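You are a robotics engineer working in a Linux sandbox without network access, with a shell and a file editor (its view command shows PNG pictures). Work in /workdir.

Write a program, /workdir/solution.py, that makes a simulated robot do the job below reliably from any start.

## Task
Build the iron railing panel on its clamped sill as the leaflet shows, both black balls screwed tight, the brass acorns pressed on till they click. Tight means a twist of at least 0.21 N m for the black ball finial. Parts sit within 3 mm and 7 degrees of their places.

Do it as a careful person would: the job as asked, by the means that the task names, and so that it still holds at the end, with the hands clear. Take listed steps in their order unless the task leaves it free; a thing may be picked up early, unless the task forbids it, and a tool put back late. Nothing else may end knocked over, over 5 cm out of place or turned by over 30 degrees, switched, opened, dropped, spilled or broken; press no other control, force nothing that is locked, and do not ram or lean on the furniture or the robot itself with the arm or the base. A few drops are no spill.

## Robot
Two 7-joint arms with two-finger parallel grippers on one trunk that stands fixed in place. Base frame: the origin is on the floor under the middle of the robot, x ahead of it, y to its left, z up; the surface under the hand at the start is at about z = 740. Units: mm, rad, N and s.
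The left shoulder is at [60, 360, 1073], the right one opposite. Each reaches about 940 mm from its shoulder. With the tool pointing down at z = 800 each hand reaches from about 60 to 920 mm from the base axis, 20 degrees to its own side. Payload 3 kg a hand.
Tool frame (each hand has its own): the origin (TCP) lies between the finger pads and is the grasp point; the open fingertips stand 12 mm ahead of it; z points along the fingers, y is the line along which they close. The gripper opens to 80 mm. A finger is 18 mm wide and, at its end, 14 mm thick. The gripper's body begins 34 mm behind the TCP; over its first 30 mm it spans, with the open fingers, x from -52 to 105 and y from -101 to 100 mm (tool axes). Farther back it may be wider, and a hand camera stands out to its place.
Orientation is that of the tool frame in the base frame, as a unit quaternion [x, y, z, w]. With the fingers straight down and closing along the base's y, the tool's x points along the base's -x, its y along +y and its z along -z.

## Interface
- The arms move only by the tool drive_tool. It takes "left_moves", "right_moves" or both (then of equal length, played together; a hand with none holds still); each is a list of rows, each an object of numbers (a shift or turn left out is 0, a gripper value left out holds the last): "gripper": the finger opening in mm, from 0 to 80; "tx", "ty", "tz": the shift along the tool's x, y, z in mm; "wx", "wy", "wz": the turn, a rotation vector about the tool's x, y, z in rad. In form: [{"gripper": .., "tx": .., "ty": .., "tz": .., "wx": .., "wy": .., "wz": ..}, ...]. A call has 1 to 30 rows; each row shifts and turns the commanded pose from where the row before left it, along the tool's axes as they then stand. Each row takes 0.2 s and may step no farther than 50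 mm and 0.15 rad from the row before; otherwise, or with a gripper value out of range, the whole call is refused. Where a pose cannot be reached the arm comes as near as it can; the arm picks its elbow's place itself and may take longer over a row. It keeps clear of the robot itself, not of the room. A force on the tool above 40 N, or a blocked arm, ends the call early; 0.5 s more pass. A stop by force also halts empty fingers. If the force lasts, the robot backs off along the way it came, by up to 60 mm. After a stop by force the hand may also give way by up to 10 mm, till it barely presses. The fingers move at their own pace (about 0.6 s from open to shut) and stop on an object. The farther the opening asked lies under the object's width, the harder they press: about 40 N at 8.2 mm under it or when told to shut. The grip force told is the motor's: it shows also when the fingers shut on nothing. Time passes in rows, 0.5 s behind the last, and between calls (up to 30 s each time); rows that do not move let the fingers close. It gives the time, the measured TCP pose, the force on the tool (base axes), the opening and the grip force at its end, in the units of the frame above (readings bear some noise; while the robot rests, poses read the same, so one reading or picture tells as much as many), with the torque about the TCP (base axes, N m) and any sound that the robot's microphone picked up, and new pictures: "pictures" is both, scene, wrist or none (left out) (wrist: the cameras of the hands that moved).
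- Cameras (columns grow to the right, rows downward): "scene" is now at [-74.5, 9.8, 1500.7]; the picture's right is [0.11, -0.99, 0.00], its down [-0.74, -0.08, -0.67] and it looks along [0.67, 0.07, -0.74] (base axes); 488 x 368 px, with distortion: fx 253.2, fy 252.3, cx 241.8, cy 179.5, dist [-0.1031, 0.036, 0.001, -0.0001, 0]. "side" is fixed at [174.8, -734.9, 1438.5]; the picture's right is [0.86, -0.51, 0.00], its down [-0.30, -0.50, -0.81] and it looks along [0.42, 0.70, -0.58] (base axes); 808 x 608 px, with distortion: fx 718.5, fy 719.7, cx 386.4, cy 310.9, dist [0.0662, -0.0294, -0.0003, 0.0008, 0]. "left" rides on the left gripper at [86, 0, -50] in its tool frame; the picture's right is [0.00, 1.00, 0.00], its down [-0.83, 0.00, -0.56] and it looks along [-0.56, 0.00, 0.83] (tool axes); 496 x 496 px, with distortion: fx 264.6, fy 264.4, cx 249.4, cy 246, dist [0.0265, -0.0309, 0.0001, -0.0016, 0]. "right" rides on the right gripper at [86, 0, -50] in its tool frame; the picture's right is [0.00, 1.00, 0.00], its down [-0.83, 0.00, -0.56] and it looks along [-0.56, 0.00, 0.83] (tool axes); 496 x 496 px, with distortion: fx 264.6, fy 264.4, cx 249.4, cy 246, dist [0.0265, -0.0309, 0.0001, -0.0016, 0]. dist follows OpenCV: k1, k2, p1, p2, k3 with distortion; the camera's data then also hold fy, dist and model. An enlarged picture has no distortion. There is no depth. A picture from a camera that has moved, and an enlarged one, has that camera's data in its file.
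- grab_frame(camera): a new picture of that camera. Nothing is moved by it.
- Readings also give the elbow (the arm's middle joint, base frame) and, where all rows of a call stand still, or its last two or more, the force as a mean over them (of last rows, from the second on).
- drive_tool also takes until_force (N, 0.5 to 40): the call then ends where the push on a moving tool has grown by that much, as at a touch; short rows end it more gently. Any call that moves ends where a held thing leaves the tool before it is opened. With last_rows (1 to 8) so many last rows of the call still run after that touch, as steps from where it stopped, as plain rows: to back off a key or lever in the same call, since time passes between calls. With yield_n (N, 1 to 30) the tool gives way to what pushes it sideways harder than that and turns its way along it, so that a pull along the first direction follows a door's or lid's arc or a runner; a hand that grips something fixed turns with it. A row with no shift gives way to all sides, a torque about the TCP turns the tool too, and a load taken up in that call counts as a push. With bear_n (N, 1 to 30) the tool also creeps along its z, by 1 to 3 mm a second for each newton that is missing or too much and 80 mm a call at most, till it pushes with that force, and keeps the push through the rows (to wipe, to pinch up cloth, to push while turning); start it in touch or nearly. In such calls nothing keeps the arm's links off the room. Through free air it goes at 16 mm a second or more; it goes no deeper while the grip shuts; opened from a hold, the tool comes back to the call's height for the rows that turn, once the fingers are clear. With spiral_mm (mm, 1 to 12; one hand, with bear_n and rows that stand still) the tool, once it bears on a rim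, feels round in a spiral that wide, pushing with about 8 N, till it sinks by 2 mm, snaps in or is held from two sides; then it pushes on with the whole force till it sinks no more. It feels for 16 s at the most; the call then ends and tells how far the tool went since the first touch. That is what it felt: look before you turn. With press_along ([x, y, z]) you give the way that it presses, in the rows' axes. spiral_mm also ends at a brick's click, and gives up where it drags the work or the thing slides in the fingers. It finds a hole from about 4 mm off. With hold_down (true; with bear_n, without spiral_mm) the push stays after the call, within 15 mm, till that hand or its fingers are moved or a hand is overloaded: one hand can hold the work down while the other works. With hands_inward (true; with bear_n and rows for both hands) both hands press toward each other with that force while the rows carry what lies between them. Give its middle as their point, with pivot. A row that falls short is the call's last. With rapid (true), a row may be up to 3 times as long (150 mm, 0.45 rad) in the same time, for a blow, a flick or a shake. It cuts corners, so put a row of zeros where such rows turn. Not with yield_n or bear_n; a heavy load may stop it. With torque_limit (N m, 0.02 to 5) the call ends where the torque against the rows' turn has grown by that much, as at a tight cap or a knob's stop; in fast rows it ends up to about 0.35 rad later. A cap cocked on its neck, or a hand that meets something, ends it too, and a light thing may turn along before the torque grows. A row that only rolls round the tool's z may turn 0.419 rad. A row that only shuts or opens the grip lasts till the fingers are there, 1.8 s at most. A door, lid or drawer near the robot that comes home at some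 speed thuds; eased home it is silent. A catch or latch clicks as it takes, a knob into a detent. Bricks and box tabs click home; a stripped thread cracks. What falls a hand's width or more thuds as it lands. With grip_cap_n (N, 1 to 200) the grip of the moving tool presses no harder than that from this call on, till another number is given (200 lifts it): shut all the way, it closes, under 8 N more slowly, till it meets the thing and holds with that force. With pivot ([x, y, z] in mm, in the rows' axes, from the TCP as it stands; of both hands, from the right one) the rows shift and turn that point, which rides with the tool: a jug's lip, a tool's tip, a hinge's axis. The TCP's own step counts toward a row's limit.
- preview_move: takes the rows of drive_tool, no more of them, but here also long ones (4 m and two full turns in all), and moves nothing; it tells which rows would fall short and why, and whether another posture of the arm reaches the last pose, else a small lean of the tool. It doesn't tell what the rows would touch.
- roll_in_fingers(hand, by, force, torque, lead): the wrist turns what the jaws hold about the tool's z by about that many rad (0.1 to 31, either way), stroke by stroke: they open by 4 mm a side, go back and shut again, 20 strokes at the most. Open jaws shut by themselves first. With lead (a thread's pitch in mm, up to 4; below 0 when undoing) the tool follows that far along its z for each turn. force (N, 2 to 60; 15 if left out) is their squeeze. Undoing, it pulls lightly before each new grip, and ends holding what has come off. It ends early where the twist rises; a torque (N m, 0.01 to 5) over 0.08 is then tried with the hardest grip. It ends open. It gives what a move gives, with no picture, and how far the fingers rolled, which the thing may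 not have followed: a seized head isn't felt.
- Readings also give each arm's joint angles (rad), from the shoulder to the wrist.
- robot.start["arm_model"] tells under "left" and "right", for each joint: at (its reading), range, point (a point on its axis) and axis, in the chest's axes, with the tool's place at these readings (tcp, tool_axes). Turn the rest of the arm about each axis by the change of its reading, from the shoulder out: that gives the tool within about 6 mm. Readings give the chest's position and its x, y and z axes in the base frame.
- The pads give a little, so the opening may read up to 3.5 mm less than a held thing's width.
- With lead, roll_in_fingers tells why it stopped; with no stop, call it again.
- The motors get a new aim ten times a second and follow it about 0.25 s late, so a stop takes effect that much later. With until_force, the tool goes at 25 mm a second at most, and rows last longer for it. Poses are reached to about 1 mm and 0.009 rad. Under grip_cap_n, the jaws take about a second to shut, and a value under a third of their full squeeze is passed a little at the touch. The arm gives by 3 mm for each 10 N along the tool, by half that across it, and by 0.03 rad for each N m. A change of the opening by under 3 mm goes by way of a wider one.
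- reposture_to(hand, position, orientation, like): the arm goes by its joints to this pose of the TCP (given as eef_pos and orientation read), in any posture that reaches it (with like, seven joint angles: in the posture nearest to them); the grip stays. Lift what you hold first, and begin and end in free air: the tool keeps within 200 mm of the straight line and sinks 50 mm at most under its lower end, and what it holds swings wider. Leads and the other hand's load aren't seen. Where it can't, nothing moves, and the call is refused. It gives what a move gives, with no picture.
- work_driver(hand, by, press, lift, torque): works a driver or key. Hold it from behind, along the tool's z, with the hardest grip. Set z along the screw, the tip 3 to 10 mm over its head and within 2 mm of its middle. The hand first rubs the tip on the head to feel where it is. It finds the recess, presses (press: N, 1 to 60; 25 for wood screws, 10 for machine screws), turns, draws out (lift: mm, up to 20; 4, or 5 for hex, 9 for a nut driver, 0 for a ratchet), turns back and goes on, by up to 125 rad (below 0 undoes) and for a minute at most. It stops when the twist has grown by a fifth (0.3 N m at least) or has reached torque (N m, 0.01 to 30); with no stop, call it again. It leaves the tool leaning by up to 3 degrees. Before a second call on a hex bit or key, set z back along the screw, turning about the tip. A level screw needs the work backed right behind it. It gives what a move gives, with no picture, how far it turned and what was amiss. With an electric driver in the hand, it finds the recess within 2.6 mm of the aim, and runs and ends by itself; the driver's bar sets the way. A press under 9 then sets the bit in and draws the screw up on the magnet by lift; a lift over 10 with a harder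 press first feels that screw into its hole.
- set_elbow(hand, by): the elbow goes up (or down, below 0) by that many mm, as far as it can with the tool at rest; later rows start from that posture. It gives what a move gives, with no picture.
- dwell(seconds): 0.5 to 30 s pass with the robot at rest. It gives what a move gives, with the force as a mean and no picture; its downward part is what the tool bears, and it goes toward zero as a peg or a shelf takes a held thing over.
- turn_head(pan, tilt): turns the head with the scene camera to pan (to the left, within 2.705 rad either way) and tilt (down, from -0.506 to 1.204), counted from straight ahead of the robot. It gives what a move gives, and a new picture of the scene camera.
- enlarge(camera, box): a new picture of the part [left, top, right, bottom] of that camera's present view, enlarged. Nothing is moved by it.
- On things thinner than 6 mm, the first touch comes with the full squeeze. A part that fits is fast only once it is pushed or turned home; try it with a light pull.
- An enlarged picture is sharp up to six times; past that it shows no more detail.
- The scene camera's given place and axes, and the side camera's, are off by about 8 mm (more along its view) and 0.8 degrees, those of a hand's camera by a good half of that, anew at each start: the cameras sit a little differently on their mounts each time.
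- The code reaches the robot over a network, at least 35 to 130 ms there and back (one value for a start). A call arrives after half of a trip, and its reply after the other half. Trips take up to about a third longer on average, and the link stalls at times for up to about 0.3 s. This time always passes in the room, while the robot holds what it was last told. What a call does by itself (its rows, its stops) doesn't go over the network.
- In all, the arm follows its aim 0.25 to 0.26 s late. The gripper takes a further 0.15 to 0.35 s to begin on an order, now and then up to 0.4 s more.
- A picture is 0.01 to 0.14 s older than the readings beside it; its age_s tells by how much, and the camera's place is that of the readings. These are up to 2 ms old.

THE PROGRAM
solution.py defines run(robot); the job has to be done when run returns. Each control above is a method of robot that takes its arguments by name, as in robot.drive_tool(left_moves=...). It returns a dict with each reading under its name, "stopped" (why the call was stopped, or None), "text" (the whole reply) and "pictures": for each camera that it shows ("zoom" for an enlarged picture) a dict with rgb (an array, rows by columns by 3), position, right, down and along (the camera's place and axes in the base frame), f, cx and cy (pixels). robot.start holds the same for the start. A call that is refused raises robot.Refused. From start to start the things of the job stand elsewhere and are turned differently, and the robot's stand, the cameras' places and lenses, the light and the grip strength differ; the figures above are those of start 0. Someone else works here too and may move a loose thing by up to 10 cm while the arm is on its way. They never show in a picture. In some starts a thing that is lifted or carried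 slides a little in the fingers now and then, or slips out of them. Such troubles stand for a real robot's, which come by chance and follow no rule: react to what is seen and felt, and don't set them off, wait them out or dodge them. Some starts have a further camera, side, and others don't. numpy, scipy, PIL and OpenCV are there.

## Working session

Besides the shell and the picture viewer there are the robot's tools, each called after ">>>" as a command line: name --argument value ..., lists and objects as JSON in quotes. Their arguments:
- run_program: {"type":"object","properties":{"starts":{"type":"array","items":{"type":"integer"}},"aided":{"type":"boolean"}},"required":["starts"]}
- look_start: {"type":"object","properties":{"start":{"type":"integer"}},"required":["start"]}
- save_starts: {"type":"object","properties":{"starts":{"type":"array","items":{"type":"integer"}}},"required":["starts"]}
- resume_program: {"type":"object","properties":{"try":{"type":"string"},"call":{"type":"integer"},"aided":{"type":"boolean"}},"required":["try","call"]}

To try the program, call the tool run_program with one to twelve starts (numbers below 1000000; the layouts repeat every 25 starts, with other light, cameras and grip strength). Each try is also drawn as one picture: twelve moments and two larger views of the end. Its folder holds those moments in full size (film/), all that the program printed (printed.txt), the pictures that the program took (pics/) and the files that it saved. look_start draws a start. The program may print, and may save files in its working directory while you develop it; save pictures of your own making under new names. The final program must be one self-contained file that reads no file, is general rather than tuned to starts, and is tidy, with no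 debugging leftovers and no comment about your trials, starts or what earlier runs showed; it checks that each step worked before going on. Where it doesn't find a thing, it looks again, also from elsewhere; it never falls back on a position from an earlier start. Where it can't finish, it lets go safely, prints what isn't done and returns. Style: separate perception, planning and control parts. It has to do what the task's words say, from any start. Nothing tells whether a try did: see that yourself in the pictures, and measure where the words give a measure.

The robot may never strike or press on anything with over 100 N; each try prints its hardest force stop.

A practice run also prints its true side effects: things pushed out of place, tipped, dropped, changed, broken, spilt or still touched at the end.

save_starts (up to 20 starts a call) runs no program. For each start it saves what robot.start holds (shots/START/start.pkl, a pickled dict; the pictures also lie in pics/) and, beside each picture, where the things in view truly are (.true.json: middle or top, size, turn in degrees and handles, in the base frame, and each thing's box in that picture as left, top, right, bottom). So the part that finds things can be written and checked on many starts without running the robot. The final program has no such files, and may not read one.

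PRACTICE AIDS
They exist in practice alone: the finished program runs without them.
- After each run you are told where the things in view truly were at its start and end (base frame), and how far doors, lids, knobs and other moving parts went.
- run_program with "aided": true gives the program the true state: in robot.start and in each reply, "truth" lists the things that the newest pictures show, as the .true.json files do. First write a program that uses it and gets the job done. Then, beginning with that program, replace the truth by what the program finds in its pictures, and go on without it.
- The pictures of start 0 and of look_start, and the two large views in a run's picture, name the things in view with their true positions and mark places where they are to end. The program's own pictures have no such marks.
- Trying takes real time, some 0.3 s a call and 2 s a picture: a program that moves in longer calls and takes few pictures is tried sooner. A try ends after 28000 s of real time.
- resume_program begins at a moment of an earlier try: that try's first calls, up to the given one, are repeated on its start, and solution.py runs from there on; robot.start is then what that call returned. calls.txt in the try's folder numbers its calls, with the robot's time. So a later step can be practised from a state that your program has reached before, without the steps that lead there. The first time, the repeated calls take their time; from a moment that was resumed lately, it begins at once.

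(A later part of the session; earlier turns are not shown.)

```bash
cd /workdir; cat src/36_bench.py src/40_kinematics.py src/45_planner.py
```

```text
# ======================================================================
# Perception: what lies where on the bench
# ======================================================================

class Bench:
    """The bench, placed by the sill, with the things known on it."""

    def __init__(self, sill):
        self.sill = Thing(SILL, sill, "fixed")
        self.things = [self.sill]
        self.mistakes = []

    @property
    def frame(self):
        return self.sill.frame

    @property
    def level(self):
        return self.frame[2, 3]

    def point(self, x, y, z=0.0):
        return apply(self.frame, (x, y, z))

    def local(self, points):
        return apply(inverse(self.frame), points)

    def inside(self, points):
        """How far points lie within the table's edges."""
        x, y = np.moveaxis(self.local(points)[..., :2], -1, 0)
        return np.minimum(np.minimum(x - BENCH_TOP[0], BENCH_TOP[1] - x), np.minimum(y - BENCH_TOP[2], BENCH_TOP[3] - y))

    def present(self, skip=()):
        return [t for t in self.things if t.state not in ("missing", "held") and t not in skip]

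    def of(self, shape, state):
        return [t for t in self.things if t.shape is shape and t.state == state]

    def table_boxes(self):
        return Boxes.spanning([(*BENCH_TOP, -60, 0)]).placed(self.frame)

    def room_boxes(self):
        return Boxes.joined([Boxes.spanning(FENCES).placed(self.frame), Boxes.spanning([ROBOT_PLATE, HEAD_POLE])])

    def thing_boxes(self, skip=()):
        return Boxes.joined(t.boxes() for t in self.present(skip))

    def obstacles(self, skip=()):
        return Boxes.joined([self.table_boxes(), self.room_boxes(), self.thing_boxes(skip)])

    def ground(self, point, shape):
        """The point under this one that a thing of this shape would rest on."""
        tops = Boxes.joined(t.boxes() for t in self.things if t.shape in (RACK, BLOCK) and shape in KIT + (BAR, POST))
        drop = ray_hits(np.r_[point[:2], self.level + 100], -EZ[None], tops)[0]
        return np.r_[point[:2], self.level + max(0.0, 100 - drop) + (6.0 if shape is RAIL else 0.0)]

    def sight(self, view, colour, point, reach, skip=(), on_table=False):
        """The view with all masked that hides a thing at `point` or could be mistaken for it."""
        others = self.present(skip)
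        alike = [t for t in others if t.shape.colour == colour or (colour == "walnut" and t.shape.colour == "iron")]
        solid, dark = view.robot
        front = view.distances(Boxes.joined([solid] + [t.boxes() for t in others if t not in alike and t is not self.sill]))
        grid = np.stack(np.meshgrid(np.linspace(0, view.width - 1, 40), np.linspace(0, view.height - 1, 40)), axis=-1)
        rays = view.rays(grid)
        sink = np.maximum(-rays[:, 2], 1e-3)

        def spread(values):
            return sample(values.reshape(40, 40).astype(np.float32), np.stack(np.meshgrid(
                np.linspace(0, 39, view.width), np.linspace(0, 39, view.height)), axis=-1))

        limit = np.maximum(view.eye[2] - point[2], 0) / sink if view.eye[2] > point[2] + 30 else np.full(len(rays), 1e4)
        blocked = front < spread(np.minimum(limit, np.linalg.norm(point - view.eye) + reach / 2))
        if colour == "iron":
            blocked |= view.distances(dark) < 1e5
        if on_table:
            blocked |= spread(self.inside(view.eye + rays * ((view.eye[2] - self.level) / sink)[:, None])) < 3
        canvas = np.zeros(blocked.shape, np.uint8)
        for thing in alike:
            view.paint(canvas, thing.shape.pieces + thing.shape.rough, thing.frame)
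        grow = 2 * int(np.clip(0.9 * view.scale(point), 1, 3)) + 1
        screens = Boxes.joined(t.boxes() for t in others if t.shape in (SILL, RACK, BLOCK, RAIL))
        return Sight(view, view.valid & ~blocked & (cv2.dilate(canvas, np.ones((grow, grow), np.uint8)) == 0), screens)

    def sights_of(self, thing, views):
        return [self.sight(view, thing.shape.colour, thing.middle, thing.shape.reach, [thing])
                for view in views if view.shows(thing.points).mean() > 0.1]

    def candidates(self, shape, views, centre, half, rests, headings=None):
        """For each way of resting the best (score, pose) of the shape within `half` mm of `centre`."""
        pixel = 2.5 if shape is RAIL else float(np.clip(shape.reach / 32, 1.0, 4.0))
        ground = self.ground(centre, shape)
        spot = ground + EZ * apply(rests[0], shape.middle)[2]
        near = [view for view in views if view.shows(spot, -0.5 * half * view.scale(spot)) and view.eye[2] > spot[2] + 60]
        flats = [self.sight(view.flattened(spot, half + shape.reach, pixel), shape.colour, spot, shape.reach, on_table=True)
                 for view in near]
        flats = sorted(flats, key=lambda flat: -flat.open.sum() * (flat.view.eye[2] - spot[2]) ** 2
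                       / np.linalg.norm(flat.view.eye - spot) ** 3)[:3]
        if sum((flat.evidence(shape.colour) > 0).sum() for flat in flats) * pixel ** 2 < 100:
            return []
        found = []
        for rest in rests:
            period = shape.period if abs(rest[2, 2]) > 0.99 else 2 * np.pi
            turns = np.arange(0, period + 1e-6, np.clip(3.5 * pixel / shape.reach, 0.03, 0.4))
            poses = [pose(ground, rotation(EZ * heading)) @ rest
                     for heading in (turns if headings is None else headings)]
            found.append(match_templates(shape, poses, flats, pixel, half))
        return sorted(found, key=lambda entry: -entry[0])

    def refine(self, thing, views, shift=4.0, turn=0.15, free=False):
        """A fit of the thing's pose; one that stands upright stays so unless it is let `free`."""
        if thing.frame[2, 2] > 0.99999 and thing.shape is not RAIL and not free:
            freedom = freedom_of((shift, shift, 0), (0, 0, turn))
        else:
            freedom = freedom_of(shift, turn)
        return fit_outline(thing.shape, thing.frame, self.sights_of(thing, views), freedom, shift)

    def polish(self, thing, views):
        """The best fit from the thing's pose and from poses rolled, raised or lowered from it."""
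        best = self.refine(thing, views)
        if thing.shape in (RAIL, SCROLL) and best.match < 0.9:
            long_axis = thing.frame[:3, 1 if thing.shape is RAIL else 2]
            sights = self.sights_of(thing, views)
            for roll, rise in ((0, 6), (0, -4), (0.45, 3), (-0.45, 3), (0.9, 5), (-0.9, 5), (1.57, 6)):
                start = shifted(turned_about(thing.frame, thing.middle, roll * long_axis), EZ * rise)
                fit = fit_outline(thing.shape, start, sights, freedom_of(4.0, 0.15), 4.0)
                if fit.match > best.match + 0.01 and fit.seen > 0.6 * best.seen:
                    best = fit
        return best

    def stains(self, colour, views, skip=()):
        """The spots of this colour on the table that no known thing explains, the largest first."""
        pixel = 3.0
        centre = self.point(np.mean(BENCH_TOP[:2]), 0, 12)
        flats = [self.sight(view.flattened(centre, (380, 630), pixel), colour, centre, 3000, skip, True) for view in views]
        share = sum(flat.evidence(colour) for flat in flats) / np.maximum(sum(flat.open.astype(int) for flat in flats), 1)
        solid = cv2.morphologyEx((share > 0.05).astype(np.uint8), cv2.MORPH_OPEN, np.ones((2, 2), np.uint8))
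        heat = cv2.GaussianBlur(solid.astype(np.float32), (0, 0), 14 / pixel)
        spots = []
        while heat.max() > 0.1 and len(spots) < 30:
            row, column = np.unravel_index(heat.argmax(), heat.shape)
            spots.append(centre + pixel * np.array([column - heat.shape[1] // 2, heat.shape[0] // 2 - row, 0]))
            cv2.circle(heat, (int(column), int(row)), int(45 / pixel), 0.0, -1)
        return spots

    def search(self, shape, views, spot, half, rests):
        """The best fit of the shape lying near the spot; the usual way of resting is favoured."""
        best, lead = Fit(np.eye(4), 0.0, 0.0), 0.0
        for score, frame in self.candidates(shape, views, spot, half, rests)[:3]:
            if score > 0.05:
                fit = self.refine(Thing(shape, frame), views, 5.0, 0.2)
                merit = fit.match + (0.12 if frame[2, 2] > 0.99999 else 0.0)
                if fit.seen > 0.12 and merit > lead and self.can_lie(shape, fit.frame):
                    best, lead = fit, merit
        return best

    def can_lie(self, shape, frame):
        """Whether the pose is neither sunk into the bench nor shared with another part."""
        core = Boxes.spanning([(0,) * 6]).placed(pose(apply(frame, shape.middle)))
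        parts = Boxes.joined(thing.boxes() for thing in self.present() if thing.state != "fixed")
        return core.gaps(self.obstacles()).min() > -1 and shape.boxes.placed(frame).gaps(parts).min() > -7

    def locate(self, views):
        """Looks for the missing parts in the views."""
        for shape, usual in ((RAIL, True), (BALL, True), (ACORN, True), (SCROLL, True), (POST, True), (BAR, True),
                             (SCROLL, False), (BALL, False), (ACORN, False)):
            wanted, fits = self.of(shape, "missing"), []
            for spot in self.stains(shape.colour, views) if wanted else ():
                if any(np.linalg.norm(apply(fit.frame, shape.middle) - spot) < shape.reach for fit in fits):
                    continue
                fit = self.search(shape, views, spot, max(25.0, 0.85 * shape.reach), shape.rests[:1 if usual else None])
                middle = apply(fit.frame, shape.middle)
                if fit.good(0.5) and not any(other is shape and np.linalg.norm(place - middle) < 8
                                             for other, place in self.mistakes):
                    fits.append(fit)
                if sum(fit.match > 0.8 for fit in fits) >= len(wanted):
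                    break
            for fit in sorted(fits, key=lambda fit: -fit.match):
                log('  found?', shape.name, self.local(apply(fit.frame, shape.middle)), '%.2f %.2f' % (fit.seen, fit.match))
                if wanted and self.can_lie(shape, fit.frame):
                    part = wanted.pop()
                    part.frame, part.state, part.views = fit.frame, "loose", []
                    part.frame = self.polish(part, views).frame
# ======================================================================
# Planning: the arms' kinematics
# ======================================================================

EASY_POSTURE = np.array([0.2, 0.0, 0.0, 2.2, 0.0, 1.0, -0.5])
POSTURE_WEIGHT = np.array([0.6, 0.6, 1.0, 0.2, 0.6, 0.2, 0.1])
JOINT_MARGIN = 0.1


class Chain:
    """One arm's joints and link volumes, from the model that the robot gives."""

    def __init__(self, model, chest):
        self.rest = np.array(model["at"], float)
        self.low, self.high = np.array(model["range"], float).T
        self.points = apply(chest, model["point"])
        self.axes = np.array([chest[:3, :3] @ unit(a) for a in model["axis"]])
        tool_axes = np.array(model["tool_axes"], float)
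        self.tool = chest @ pose(model["tcp"], axes_from(tool_axes[2], tool_axes[1]))
        self.skew = np.array([np.cross(np.eye(3), a) for a in self.axes])
        self.links = self._link_volumes()

    def _link_volumes(self):
        shoulder, _, upper, elbow, wrist, _, hub = self.points
        hinge, side = self.axes[3], self.axes[5]
        forward = unit(self.axes[4] * np.sign(self.axes[4] @ (wrist - elbow)))
        root = wrist + forward * ((elbow - wrist) @ forward)
        back = -self.tool[:3, 2]
        axle = self.tool[:3, 3] + back * ((wrist - self.tool[:3, 3]) @ back)
        return [(1, Boxes.capsule(shoulder + 0.4 * (upper - shoulder), upper, 66)),
                (2, Boxes.capsule(elbow - 55 * hinge, elbow + 55 * hinge, 62)),
                (3, Boxes.capsule(root + 30 * forward, wrist - 200 * forward, 66)),
                (4, Boxes.capsule(wrist - 190 * forward + 55 * side, wrist + 85 * side, 48)),
                (4, Boxes.capsule(wrist - 5 * side, wrist + 70 * side, 52)),
                (5, Boxes.capsule(axle + 40 * back, axle - 55 * back, 52))]

    def frames(self, joints):
        """The motion of each link from the model's posture, for rows of joint angles."""
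        change = np.atleast_2d(joints) - self.rest
        turn = (np.eye(3) + np.sin(change)[..., None, None] * self.skew
                + (1 - np.cos(change))[..., None, None] * (self.skew @ self.skew))
        out = np.zeros(change.shape + (4, 4))
        out[..., :3, :3] = turn
        out[..., :3, 3] = self.points - (turn @ self.points[..., None])[..., 0]
        out[..., 3, 3] = 1
        for k in range(1, 7):
            out[:, k] = out[:, k - 1] @ out[:, k]
        return out

    def tools(self, joints):
        return self.frames(joints)[:, 6] @ self.tool

    def solve(self, goal, seeds, rounds=40, ease=0.0):
        """Joint angles near the seeds that reach the goal, and which of them do."""
        joints = np.array(np.atleast_2d(seeds), float)
        low, high = self.low + JOINT_MARGIN, self.high - JOINT_MARGIN
        for count in range(rounds + 1):
            frames = self.frames(joints)
            tools = frames[:, 6] @ self.tool
            miss = np.hstack([(goal[..., :3, 3] - tools[:, :3, 3]) / 300,
                              turn_vector(goal[..., :3, :3] @ tools[:, :3, :3].transpose(0, 2, 1))])
            error = np.linalg.norm(miss, axis=1)
            if count == rounds or (not ease and error.max() < 1e-3):
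                break
            axes = (frames[..., :3, :3] @ self.axes[..., None])[..., 0]
            points = (frames[..., :3, :3] @ self.points[..., None])[..., 0] + frames[..., :3, 3]
            jacobian = np.concatenate([np.cross(axes, tools[:, None, :3, 3] - points) / 300, axes], axis=2)
            square = jacobian.transpose(0, 2, 1) @ jacobian + 2e-3 * np.eye(6)
            drift = np.zeros_like(joints)
            if count < rounds - 10:
                drift = ease * POSTURE_WEIGHT * (EASY_POSTURE - joints)
            wanted = miss[..., None] - jacobian.transpose(0, 2, 1) @ drift[..., None]
            step = drift + (jacobian @ np.linalg.solve(square, wanted))[..., 0]
            step *= np.minimum(1, 0.5 / np.maximum(np.abs(step).max(axis=1, keepdims=True), 1e-9))
            joints = np.clip(joints + step, low, high)
        return joints, error < 5e-3

    def strain(self, joints):
        """How awkward each posture is."""
        room = np.minimum(joints - self.low, self.high - joints)
        return ((POSTURE_WEIGHT * (joints - EASY_POSTURE) ** 2).sum(axis=-1)
                + 30 * (np.maximum(0, 0.4 - room) ** 2).sum(axis=-1))
# ======================================================================
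# Planning: free postures and routes
# ======================================================================

SIDES = ("left", "right")
OTHER = {"left": "right", "right": "left"}
TRAVEL_ROOM = 18.0
ARM_ROOM = 12.0


class Trouble(Exception):
    """A step did not work; the message says what was found."""


def finger_boxes(opening):
    spans = []
    for sign in (-1, 1):
        inner = opening / 2
        spans += [(-9.5, 9.5, sign * inner, sign * (inner + 14.5), -6, 12.3),
                  (-10.5, 10.5, sign * (inner + 5), sign * (inner + 22), -17, -6),
                  (-11, 11, sign * (inner + 11), sign * (inner + 27), -34, -17)]
    return Boxes.spanning(spans)


PALM = Boxes.spanning([(-17, 17, -98, 98, -112, -40, 6),
                       (-53, -20, -18, 18, -83, -44),
                       (70, 110, -15, 15, -80, -43),
                       (20, 80, -8, 8, -98, -62),
                       (-5, 5, -5, 5, -190, -135, 41),
                       (-28, 28, 0, 92, -160, -112)])


def hand_boxes(opening):
    return Boxes.joined([finger_boxes(opening), PALM])


@dataclass
class Limb:
    """What the planner knows of one arm."""
    chain: Chain
    joints: np.ndarray
    tool: np.ndarray
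    opening: float = 80.0
    load: Boxes = field(default_factory=lambda: Boxes.spanning([]))

    def hand(self, opening=None):
        return Boxes.joined([hand_boxes(self.opening if opening is None else opening), self.load])

    def link_boxes(self, joints=None):
        frames = self.chain.frames(self.joints if joints is None else joints)
        return [boxes.placed(frames[:, link]) for link, boxes in self.chain.links]


@dataclass
class Plan:
    """A posture at the first of some tool poses, from which the others are reached straight."""
    cost: float
    joints: np.ndarray
    tools: list
    tag: object = None


class Planner:
    """Finds postures and joint-space routes that keep an arm off the room and the other arm."""

    def __init__(self, limbs):
        self.limbs = limbs
        self.random = np.random.default_rng(0)

    def body(self, side, joints=None, with_load=True):
        """The boxes of an arm with its hand, as it stands or in another posture."""
        limb = self.limbs[side]
        tool = limb.tool if joints is None else limb.chain.tools(joints)
        hand = limb.hand() if with_load else hand_boxes(limb.opening)
        return Boxes.joined(limb.link_boxes(joints) + [hand.placed(tool)])

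    def arm_room(self, side, joints, obstacles):
        """The least distance from the arm's links to the obstacles, for each posture."""
        sets = self.limbs[side].link_boxes(joints)
        return Boxes.joined(sets).gaps(obstacles).reshape(len(sets), -1).min(axis=0)

    def hand_room(self, side, tools, obstacles, hand=None):
        """The least distance from the hand and its load to the obstacles, for each tool pose."""
        hand = self.limbs[side].hand() if hand is None else hand
        return hand.placed(tools).gaps(obstacles, 40.0).reshape(-1, len(hand)).min(axis=1)

    def room(self, side, joints, obstacles):
        tools = self.limbs[side].chain.tools(joints)
        return np.minimum(self.arm_room(side, joints, obstacles), self.hand_room(side, tools, obstacles))

    def postures(self, side, tools, obstacles, tries=20):
        """(cost, joints), best first, of postures at the first tool pose from which straight
        moves through the others stay within the joints' ranges and keep the links clear."""
        limb = self.limbs[side]
        chain = limb.chain
        seeds = EASY_POSTURE + self.random.normal(size=(tries, 7)) * [0.5, 0.4, 0.5, 0.3, 0.7, 0.4, 0.0]
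        seeds[:, 6] = np.linspace(chain.low[6] + 0.3, chain.high[6] - 0.3, tries)
        eased, ok = chain.solve(tools[0], np.vstack([limb.joints, seeds]), ease=0.25)
        loose, loose_ok = chain.solve(tools[0], np.vstack([limb.joints, seeds]), rounds=25)
        first = np.vstack([eased[ok], loose[loose_ok]])
        if not len(first):
            return []
        first = first[np.unique(np.round(first / 0.12), axis=0, return_index=True)[1]]
        joints, good = first, np.ones(len(first), bool)
        strain, room = chain.strain(first), self.arm_room(side, first, obstacles)
        good &= room > TRAVEL_ROOM + 2
        for tool in sampled_line(tools, 40.0, 0.2)[1:]:
            moved, ok = chain.solve(tool, joints, rounds=8)
            good &= ok & (np.abs(moved - joints).max(axis=1) < 0.5)
            joints = moved
            strain = np.maximum(strain, chain.strain(joints))
            room = np.minimum(room, self.arm_room(side, joints, obstacles))
        good &= room > ARM_ROOM
        cost = strain + 0.04 * ((first - limb.joints) ** 2).sum(axis=1) + 0.03 * np.maximum(0, 60 - room)
        return [(cost[k], first[k]) for k in np.argsort(cost) if good[k]]

    def choose(self, side, options, obstacles, keep=3, most=40):
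        """The best plan for options (cost, tool poses, tag), or None; the first pose must be in free air."""
        options = sorted(options, key=lambda option: option[0])
        if not options:
            return None
        free = self.hand_room(side, np.array([tools[0] for _, tools, _ in options]), obstacles) > TRAVEL_ROOM
        plans = []
        for cost, tools, tag in list(itertools.compress(options, free))[:most]:
            if len(plans) >= keep or (plans and cost > min(plan.cost for plan in plans)):
                break
            postures = self.postures(side, tools, obstacles)
            if postures:
                plans.append(Plan(cost + postures[0][0], postures[0][1], tools, tag))
        return min(plans, key=lambda plan: plan.cost, default=None)

    def follows(self, side, tools, obstacles):
        """Whether the arm can go straight through these tool poses from its present posture."""
        limb = self.limbs[side]
        joints = limb.joints[None]
        for tool in sampled_line(tools, 40.0, 0.2):
            moved, ok = limb.chain.solve(tool, joints, rounds=8)
            if not ok[0] or np.abs(moved - joints).max() > 0.5 or self.arm_room(side, moved, obstacles)[0] < ARM_ROOM:
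                return False
            joints = moved
        return True

    def route(self, side, goal, obstacles, patience, inside=None):
        """Joint-space waypoints from the present posture to the goal, or None.

        `inside` tells how far points lie within an area that the tool is to stay over."""
        start = self.limbs[side].joints
        chain = self.limbs[side].chain
        ends = self.room(side, np.array([start, goal]), obstacles)
        border = inside and min(90.0, inside(chain.tools([start, goal])[:, :3, 3]).min() - 15)

        def free(a, b):
            count = int(np.abs(a - b).max() / 0.035) + 2
            joints = np.linspace(a, b, count)
            if inside and inside(chain.tools(joints)[:, :3, 3]).min() < border:
                return False
            need = np.full(count, TRAVEL_ROOM)
            for end, room in zip((start, goal), ends):
                need = np.minimum(need, room - 1 + 40 * np.abs(joints - end).max(axis=1))
            return all((self.room(side, joints[k::4], obstacles) >= need[k::4]).all() for k in range(min(4, count)))

        if free(start, goal):
            return [goal]
        tools = chain.tools([start, goal])
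        for height in (0, 60, 120, 200):
            top = tools[:, 2, 3].max() + height
            rise = [chain.solve(shifted(tool, EZ * (top - tool[2, 3])), q)[0][0] for tool, q in zip(tools, (start, goal))]
            for shares in ((), (0.25, 0.5, 0.75)):
                path = [start, rise[0]] + [self._on_line(chain, *rise, share) for share in shares] + [rise[1], goal]
                if all(free(a, b) for a, b in zip(path, path[1:])):
                    return shortened(path, free)[1:]
        path = self._grow_trees(chain, start, goal, free, patience)
        return None if path is None else shortened(path, free)[1:]

    @staticmethod
    def _on_line(chain, a, b, share):
        """The posture between two others, with the tool pulled onto the straight line between them."""
        joints = a + share * (b - a)
        first, last, tool = chain.tools([a, b, joints])
        return chain.solve(pose(between(first, last, share)[:3, 3], tool[:3, :3]), joints, rounds=10)[0][0]

    def _grow_trees(self, chain, start, goal, free, patience):
        trees = [[(start, None)], [(goal, None)]]
        for count in range(patience):
            mine, theirs = trees[count % 2], trees[1 - count % 2]
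            share = self.random.random()
            middle = (start * share + goal * (1 - share) + 0.5 * EASY_POSTURE) / 1.5
            aim = np.clip(middle + self.random.normal(size=7) * 0.6, chain.low + 0.2, chain.high - 0.2)
            near = min(mine, key=lambda node: np.linalg.norm(node[0] - aim))
            new = near[0] + (aim - near[0]) * min(1, 0.7 / np.linalg.norm(aim - near[0]))
            if not free(near[0], new):
                continue
            mine.append((new, near))
            far = min(theirs, key=lambda node: np.linalg.norm(node[0] - new))
            if free(new, far[0]):
                path = lineage(mine[-1])[::-1] + lineage(far)
                return path if count % 2 == 0 else path[::-1]
        return None


def lineage(node):
    return [] if node is None else [node[0]] + lineage(node[1])


def shortened(path, free):
    out, at = [path[0]], 0
    while at < len(path) - 1:
        at = next(k for k in range(len(path) - 1, at, -1) if k == at + 1 or free(path[at], path[k]))
        out.append(path[at])
    return out


def sampled_line(tools, step, turn):
    """Poses along straight moves through the given ones, the first included."""
    out = [tools[0]]
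    for a, b in zip(tools, tools[1:]):
        distance, angle = apart(a, b)
        count = max(1, int(np.ceil(max(distance / step, angle / turn))))
        out += [between(a, b, (k + 1) / count) for k in range(count)]
    return out
```

```bash
cd /workdir; cat src/47_grasps.py src/50_control.py src/55_mover.py
```

```text
# ======================================================================
# Planning: grasps and places to put a part
# ======================================================================

PAD_SPOTS = ((0, 3, 0.0), (0, 6.5, 0.1), (0, 8.5, 0.2), (0, 10, 0.4), (4, 8, 0.25), (-4, 8, 0.25), (6, 9, 0.4), (-6, 9, 0.4))
HAND_MARGIN = 1.0
PLAYS = (3.5, 7.0)


@dataclass(eq=False)
class Grasp:
    """The tool's pose in a part's frame. A `square` grasp has the pads flat on the part,
    and the grasps of a `family` differ only in where on the pads they hold it."""
    hold: np.ndarray
    width: float
    cost: float = 0.0
    square: bool = True
    family: object = None


@dataclass(eq=False)
class Berth:
    """A pose to put a part in: on the table, in a socket of the block, or in its seat in the panel."""
    kind: str
    frame: np.ndarray
    cost: float = 0.0
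    seat: object = None


def grasps_round(site, closing, width, cost, square=True):
    """Grasps that close along this line on the site, coming from all round it."""
    closing = unit(closing)
    first = unit(np.cross(closing, np.cross(closing, EZ if abs(closing[2]) < 0.9 else EX)))
    grasps = []
    for sign, angle in itertools.product((1, -1), np.radians(np.arange(-180, 180, 15))):
        axes = axes_from(rotation(closing * angle) @ first, sign * closing)
        family = object()
        for x, z, extra in PAD_SPOTS:
            grasps.append(Grasp(pose(np.array(site) - axes @ (x, 0, z), axes), width, cost + extra, square, family))
    return grasps


def swept_hand(width, play):
    """The room that the hand needs to shut on, or let go of, a part of this width."""
    return Boxes.joined([finger_boxes(width + 2 * play), finger_boxes(width), PALM.grown(3)])


def lean_of(tool):
    return float(np.arccos(np.clip(-tool[2, 2], -1, 1)))


def level_line(angle):
    return np.array([np.cos(angle), np.sin(angle), 0.0])


def list_grasps(shape):
    if shape is SCROLL:
        sites = [((0, 0, 54.5), EY, 52, 0.0), ((0, 0, 59), EX, 12, 0.2), ((0, 0, 4.5), EY, 16, 0.0), ((0, 0, 4.5), EX, 16, 0.2)]
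        sites += [((0, 0, 4.5), level_line(a), 16 * (abs(np.cos(a)) + abs(np.sin(a))), 1.5, False)
                  for a in np.radians((-60, -30, 30, 60))]
    elif shape in (BAR, POST):
        top, middle = (14, 16) if shape is BAR else (16, 16)
        sites = [((0, 0, z), line, width, cost) for line in (EX, EY) for z, width, cost in ((124, top, 0), (80, middle, 1))]
    elif shape is RAIL:
        sites = [((0, y, 0), EX, 25, abs(y) / 15) for y in (0, -15, 15, -30, 30)]
        sites += [((0, 0, 0), (np.cos(a), 0, np.sin(a)), 25 * np.cos(a) + 8 * abs(np.sin(a)), 2.0, False)
                  for a in np.radians((-80, -60, -45, -30, -15, 15, 30, 45, 60, 80))]
    elif shape is BALL:
        sites = [((0, 0, 22.5), level_line(a), 27, 0.0) for a in np.radians((0, 45, 90, 135))]
    else:
        sites = [((0, 0, 20), level_line(a), 28.5, 0.0) for a in np.radians(np.arange(0, 180, 22.5))]
    return [grasp for site in sites for grasp in grasps_round(*site)]


def suits(shape, grasp, berth):
    """Whether a part held so can be worked into the berth."""
    if berth.kind == "table":
        return True
    if shape in (BALL, ACORN):
        return grasp.hold[2, 2] < -0.999 and np.linalg.norm(grasp.hold[:2, 3]) < 1
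    return grasp.square


@dataclass
class Transfer:
    """How one hand can take a part and put it in a berth; `play` is the fingers' gap to the part."""
    cost: float
    side: str
    grasp: Grasp
    play: float
    taking: Plan
    berth: Berth


class Transfers:
    """Plans how to get a part from where it lies to a berth."""

    def __init__(self, planner, bench):
        self.planner, self.bench = planner, bench
        self.grasps = {shape.name: list_grasps(shape) for shape in (SCROLL, BAR, POST, RAIL, BALL, ACORN)}

    def plays(self, grasps, frames, obstacles):
        """For each grasp at its part's pose the widest play with which the hand is clear, or 0."""
        tools = np.array([frame @ grasp.hold for grasp, frame in zip(grasps, frames)]).reshape(-1, 4, 4)
        widths = np.array([grasp.width for grasp in grasps])
        plays = np.zeros(len(grasps))
        for width in np.unique(widths):
            mine = np.nonzero(widths == width)[0]
            for play in PLAYS:
                if len(mine):
                    hand = swept_hand(width, play)
                    room = hand.placed(tools[mine]).gaps(obstacles, 3.0).reshape(-1, len(hand)).min(axis=1)
                    mine = mine[room >= HAND_MARGIN]
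                    plays[mine] = play
        return plays

    def shaft(self, side, shape, frame, grasp, play, obstacles):
        """A plan for going straight down from free air to this grasp on a part posed so, or None."""
        tool = frame @ grasp.hold
        tools = np.array([shifted(tool, EZ * height) for height in range(0, 229, 12)])
        hand, load = swept_hand(grasp.width, play), shape.boxes.placed(inverse(grasp.hold))
        room = self.planner.hand_room(side, tools, obstacles, hand)
        free = np.minimum(self.planner.hand_room(side, tools, shape.boxes.placed(frame), hand),
                          np.minimum(room, self.planner.hand_room(side, tools, obstacles, load))) > TRAVEL_ROOM + 1
        free[:4] = False
        top = int(free.argmax())
        if not free[top] or room[:top].min() < HAND_MARGIN:
            return None
        postures = self.planner.postures(side, [tools[top], tool], obstacles)
        return Plan(postures[0][0], postures[0][1], [tools[top], tool], play) if postures else None

    def takes(self, shape, frame, obstacles):
        """(cost, grasp, play) of the grasps with which the hand is clear at the part."""
        grasps = [grasp for grasp in self.grasps[shape.name] if (frame[2] @ grasp.hold)[2] < -np.cos(0.95)]
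        body = shape.boxes.placed(frame)
        grasps = [grasp for grasp, room in zip(grasps, self.planner.hand_room(
            None, np.array([frame @ grasp.hold for grasp in grasps]), body, PALM)) if room > 3]
        return [(grasp.cost + 0.5 * lean_of(frame @ grasp.hold) ** 2 + 0.1 * (PLAYS[-1] - play), grasp, play)
                for grasp, play in zip(grasps, self.plays(grasps, [frame] * len(grasps), obstacles)) if play]

    def landings(self, shape, takes, berths, obstacles):
        """(cost, take, berth, play), the best first, of the berths that these takes can put the part in."""
        pairs = [(take[0] + berth.cost + 0.6 * lean ** 2, take, berth) for take in takes for berth in berths
                 if (lean := lean_of(berth.frame @ take[1].hold)) < 1.6 and suits(shape, take[1], berth)]
        pairs = sorted(pairs, key=lambda pair: pair[0])[:1200]
        plays = self.plays([take[1] for _, take, _ in pairs], [berth.frame for _, _, berth in pairs], obstacles)
        return [(*pair, play) for pair, play in zip(pairs, plays) if play]

    def find(self, part, berths, frame=None, sides=SIDES, ahead=(), skip=()):
        """The best transfer of the part, from its own or another pose, or None.

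        The things `ahead` will stand in the way by then, and those to `skip` will not."""
        frame = part.frame if frame is None else frame
        obstacles = Boxes.joined([self.bench.obstacles([part, *skip])] + [thing.boxes() for thing in ahead])
        known, found = {}, []

        def shaft(side, place, grasp, play):
            key = (side, id(place), grasp.family)
            if key not in known:
                near = np.linalg.norm(place[:3, 3] - self.planner.limbs[side].chain.points[1]) < 1000
                known[key] = (grasp, self.shaft(side, part.shape, place, grasp, play, obstacles) if near else None)
            return known[key][1] if known[key][0] is grasp else None

        for cost, (_, grasp, play), berth, letting in self.landings(
                part.shape, self.takes(part.shape, frame, obstacles), berths, obstacles):
            if len(known) > 120 or len(found) > 5 or (found and cost + 0.5 > min(each.cost for each in found)):
                break
            for side in sides:
                taking = shaft(side, frame, grasp, play)
                landing = taking and shaft(side, berth.frame, grasp, letting)
                if landing:
                    twist = 0.1 * np.abs(taking.joints - landing.joints).max() ** 2
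                    found.append(Transfer(cost + 0.5 * (taking.cost + landing.cost) + twist, side, grasp, play, taking, berth))
        return min(found, key=lambda each: each.cost, default=None)

    def landing(self, side, part, grasp, berths):
        """(plan, berth) for putting down a part that is held so, or None."""
        obstacles = self.bench.obstacles([part])
        plans = []
        for cost, _, berth, play in self.landings(part.shape, [(0.0, grasp)], berths, obstacles)[:30]:
            plan = self.shaft(side, part.shape, berth.frame, grasp, play, obstacles)
            if plan is not None:
                plans.append((cost + plan.cost, plan, berth))
            if len(plans) > 3:
                break
        return min(plans, key=lambda each: each[0])[1:] if plans else None

    def table_berths(self, part, count=4):
        """Places to lay the part at a few free spots of the table: near it, but away from all else."""
        shape, bench = part.shape, self.bench
        turns = (0.0, np.pi / 2) if shape is RAIL else (0.0,)
        places = np.array([bench.frame @ pose((x, y, 0), rotation(EZ * turn)) for turn in turns
                           for x in np.arange(-165, 241, 25.0) for y in np.arange(-500, 501, 25.0)])
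        foot = Boxes.spanning([(0, 0, -155, 155, 0, 30, 14) if shape is RAIL else (0, 0, 0, 0, 0, 30, shape.reach)])
        feet = foot.placed(places)
        panel = Boxes.spanning([(-100, 100, -200, 200, 0, 200)]).placed(bench.frame)
        room = feet.gaps(Boxes.joined([bench.thing_boxes([part]), panel]))
        battens = bench.of(BATTEN, "fixed")
        if shape is RAIL and len(battens) == 2:
            across = np.all([feet.gaps(batten.boxes()) < -25 for batten in battens], axis=0)
            room[across] = feet.gaps(bench.thing_boxes([part] + battens))[across]
            places[across, 2, 3] += battens[0].shape.points[:, 2].max()
        edge = bench.inside(feet.corners()).min(axis=1)
        cost = (np.maximum(0, 60 - room) / 25 + np.maximum(0, 70 - edge) / 30
                + np.linalg.norm(feet.centre - part.middle, axis=1) / 300)
        cost[(room < 12) | (edge < 20)] = np.inf
        berths = []
        while len(berths) < count and np.isfinite(cost.min()):
            best = int(cost.argmin())
            headings = (0.0, np.pi) if shape is RAIL else np.arange(12) * np.pi / 6
            berths.append([Berth("table", places[best] @ turned(EZ * heading), cost[best]) for heading in headings])
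            cost[np.linalg.norm(feet.centre - feet.centre[best], axis=1) < 90] = np.inf
        return berths
# ======================================================================
# Control
# ======================================================================

class Lost(Trouble):
    """The held part has left the fingers."""


class Rig:
    """The robot and its newest readings."""

    def __init__(self, robot):
        self.robot = robot
        self.readings = dict(robot.start)
        chest = np.array(robot.start["chest axes"], float)
        chest = pose(robot.start["chest position"], axes_from(chest[2], chest[1]))
        self.arms = {side: Arm(self, side, Chain(robot.start["arm_model"][side], chest)) for side in SIDES}

    def call(self, control, **arguments):
        reply = getattr(self.robot, control)(**arguments)
        self.readings.update(reply)
        for arm in self.arms.values():
            arm.refresh()
        return reply


class Arm:
    """Moves one hand and keeps track of its commanded pose."""

    def __init__(self, rig, side, chain):
        self.rig, self.side = rig, side
        self.limb = Limb(chain, np.array(self.reading("joint angles")), self.tool)
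        self.aim = self.seen_at = self.tool
        self.moved = False
        self.part = None
        self.grasp = None
        self.held_gap = 0.0

    def reading(self, name):
        return self.rig.readings[f"{self.side}_{name}"]

    def refresh(self):
        self.limb.joints = np.array(self.reading("joint angles"))
        self.limb.tool, self.limb.opening = self.tool, self.gap

    @property
    def tool(self):
        return pose(self.reading("eef_pos"), Rotation.from_quat(self.reading("orientation")).as_matrix())

    @property
    def gap(self):
        return float(self.reading("finger_gap"))

    @property
    def force(self):
        return np.array(self.reading("wrist_force"), float)

    @property
    def torque(self):
        return np.array(self.reading("wrist_torque"), float)

    def drive(self, rows, **options):
        self.moved = True
        return self.rig.call("drive_tool", **{f"{self.side}_moves": rows}, **options)

    def glide(self, goal, step=30.0, turn=0.1, **options):
        """Goes straight to the goal in rows of `step` mm; returns why it was stopped, or None."""
        line = sampled_line([self.aim, goal], step, turn)
        for first in range(0, len(line) - 1, 30):
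            piece = line[first:first + 31]
            rows = []
            for a, b in zip(piece, piece[1:]):
                change = inverse(a) @ b
                values = np.r_[change[:3, 3], turn_vector(change[:3, :3])]
                rows.append(dict(zip(("tx", "ty", "tz", "wx", "wy", "wz"), map(float, values))))
            self.aim = piece[-1]
            reply = self.drive(rows, **options)
            if reply["stopped"]:
                self.aim = self.tool
                return reply["stopped"]
        return None

    def settle(self):
        """Lets the last move die away."""
        if self.moved:
            self.rig.call("dwell", seconds=0.5)
            for arm in self.rig.arms.values():
                arm.moved = False

    def check(self, stopped):
        """Raises if the held part is gone, or if a free move was stopped."""
        if self.part is not None and abs(self.gap - self.held_gap) > 4:
            raise Lost(f"the {self.part.shape.name} has left the {self.side} hand")
        if stopped:
            raise Trouble(f"the {self.side} arm was stopped: {stopped}")

    def swing(self, joints, tool=None):
        """Goes by the joints to a posture, in halves where the robot will not do it at once."""
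        chain = self.limb.chain
        goal = chain.tools(joints)[0] if tool is None else tool
        start = self.limb.joints
        if np.abs(joints - start).max() <= 1.6:
            try:
                reply = self.rig.call("reposture_to", hand=self.side, position=goal[:3, 3].tolist(),
                                      orientation=Rotation.from_matrix(goal[:3, :3]).as_quat().tolist(),
                                      like=[float(q) for q in joints])
            except self.rig.robot.Refused as refusal:
                if np.abs(joints - start).max() < 0.25:
                    raise Trouble(f"the {self.side} arm would not move: {refusal}") from refusal
            else:
                self.moved = True
                self.aim = self.tool if reply["stopped"] else goal
                return reply["stopped"]
        return self.swing((start + joints) / 2) or self.swing(joints, tool)

    def set_fingers(self, opening, **options):
        return self.drive([{"gripper": float(opening)}], **options)

    def open_wide(self):
        if self.gap < 70:
            self.set_fingers(80)

    def note_load(self):
        """Tells the planner what hangs in the hand."""
        self.limb.load = (Boxes.spanning([]) if self.part is None
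                          else self.part.shape.boxes.placed(inverse(self.grasp.hold)))

    def lower(self, goal, force, beyond=3.0, step=4.0):
        """Goes down through the goal till it touches; returns how far over the goal it ended."""
        self.glide(shifted(goal, -EZ * beyond), step, until_force=force)
        self.check(None)
        return self.tool[2, 3] - goal[2, 3]

    def rise(self, height, **options):
        return self.glide(shifted(self.aim, EZ * height), 12.0, **options)
PARKING = {"left": (330, 310, 1130), "right": (330, -380, 1130)}


class Mover:
    """Plans and makes the arms' free moves among the things on the bench."""

    def __init__(self, rig):
        self.rig, self.arms = rig, rig.arms
        self.planner = Planner({side: arm.limb for side, arm in rig.arms.items()})
        self.bench = None
        self.unseen = Boxes.spanning([(300, 1500, -1500, 1500, 0, 1000), ROBOT_PLATE, HEAD_POLE])

    def surroundings(self, skip=()):
        return Boxes.joined([self.unseen] + ([self.bench.obstacles(skip)] if self.bench else []))

    def obstacles(self, side, skip=()):
        return Boxes.joined([self.surroundings(skip), self.planner.body(OTHER[side])])

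    def try_go(self, side, plan, first=True):
        """Travels to the plan's first pose if there is a way; if this arm comes `first`, the other makes room."""
        ahead = [plan.joints]
        for tool in plan.tools[1:]:
            ahead.append(self.arms[side].limb.chain.solve(tool, ahead[-1])[0][0])
        if first and self.planner.room(side, np.array(ahead), self.planner.body(OTHER[side])).min() < 35:
            self.park(OTHER[side])
        route = self.route(side, plan.joints, patience=0 if first else 100)
        if route is None and first:
            self.park(OTHER[side])
            route = self.route(side, plan.joints)
        if route is not None:
            self.follow(side, route, plan.tools[0])
        return route is not None

    def go(self, side, plan):
        if not self.try_go(side, plan):
            raise Trouble(f"no free way for the {side} arm")

    def route(self, side, joints, patience=500):
        """A free way to the posture, on which a held part stays over the table if it can."""
        obstacles = self.obstacles(side)
        route = None
        if self.arms[side].part is not None:
            route = self.planner.route(side, joints, obstacles, min(patience, 60), self.bench.inside)
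            if not patience:
                return route
        return route or self.planner.route(side, joints, obstacles, patience)

    def follow(self, side, route, tool):
        if route is None:
            raise Trouble(f"no free way for the {side} arm")
        arm = self.arms[side]
        for joints in route:
            arm.check(arm.swing(joints, tool if joints is route[-1] else None))

    def park(self, side):
        arm = self.arms[side]
        place = np.array(PARKING[side], float)
        if arm.part is not None:
            place = self.bench.point(-110, 330 if side == "left" else -330, 340)
        if np.linalg.norm(arm.tool[:3, 3] - place) < 20:
            return
        options = [(abs(heading), [pose(place + (ahead, 0, 0), tool_down(heading))], None)
                   for heading in (0, 0.8, -0.8) for ahead in (0, 60)]
        plan = self.planner.choose(side, options, self.obstacles(side))
        if plan is None:
            raise Trouble(f"no place for the {side} arm to wait")
        self.follow(side, self.route(side, plan.joints), plan.tools[0])
```

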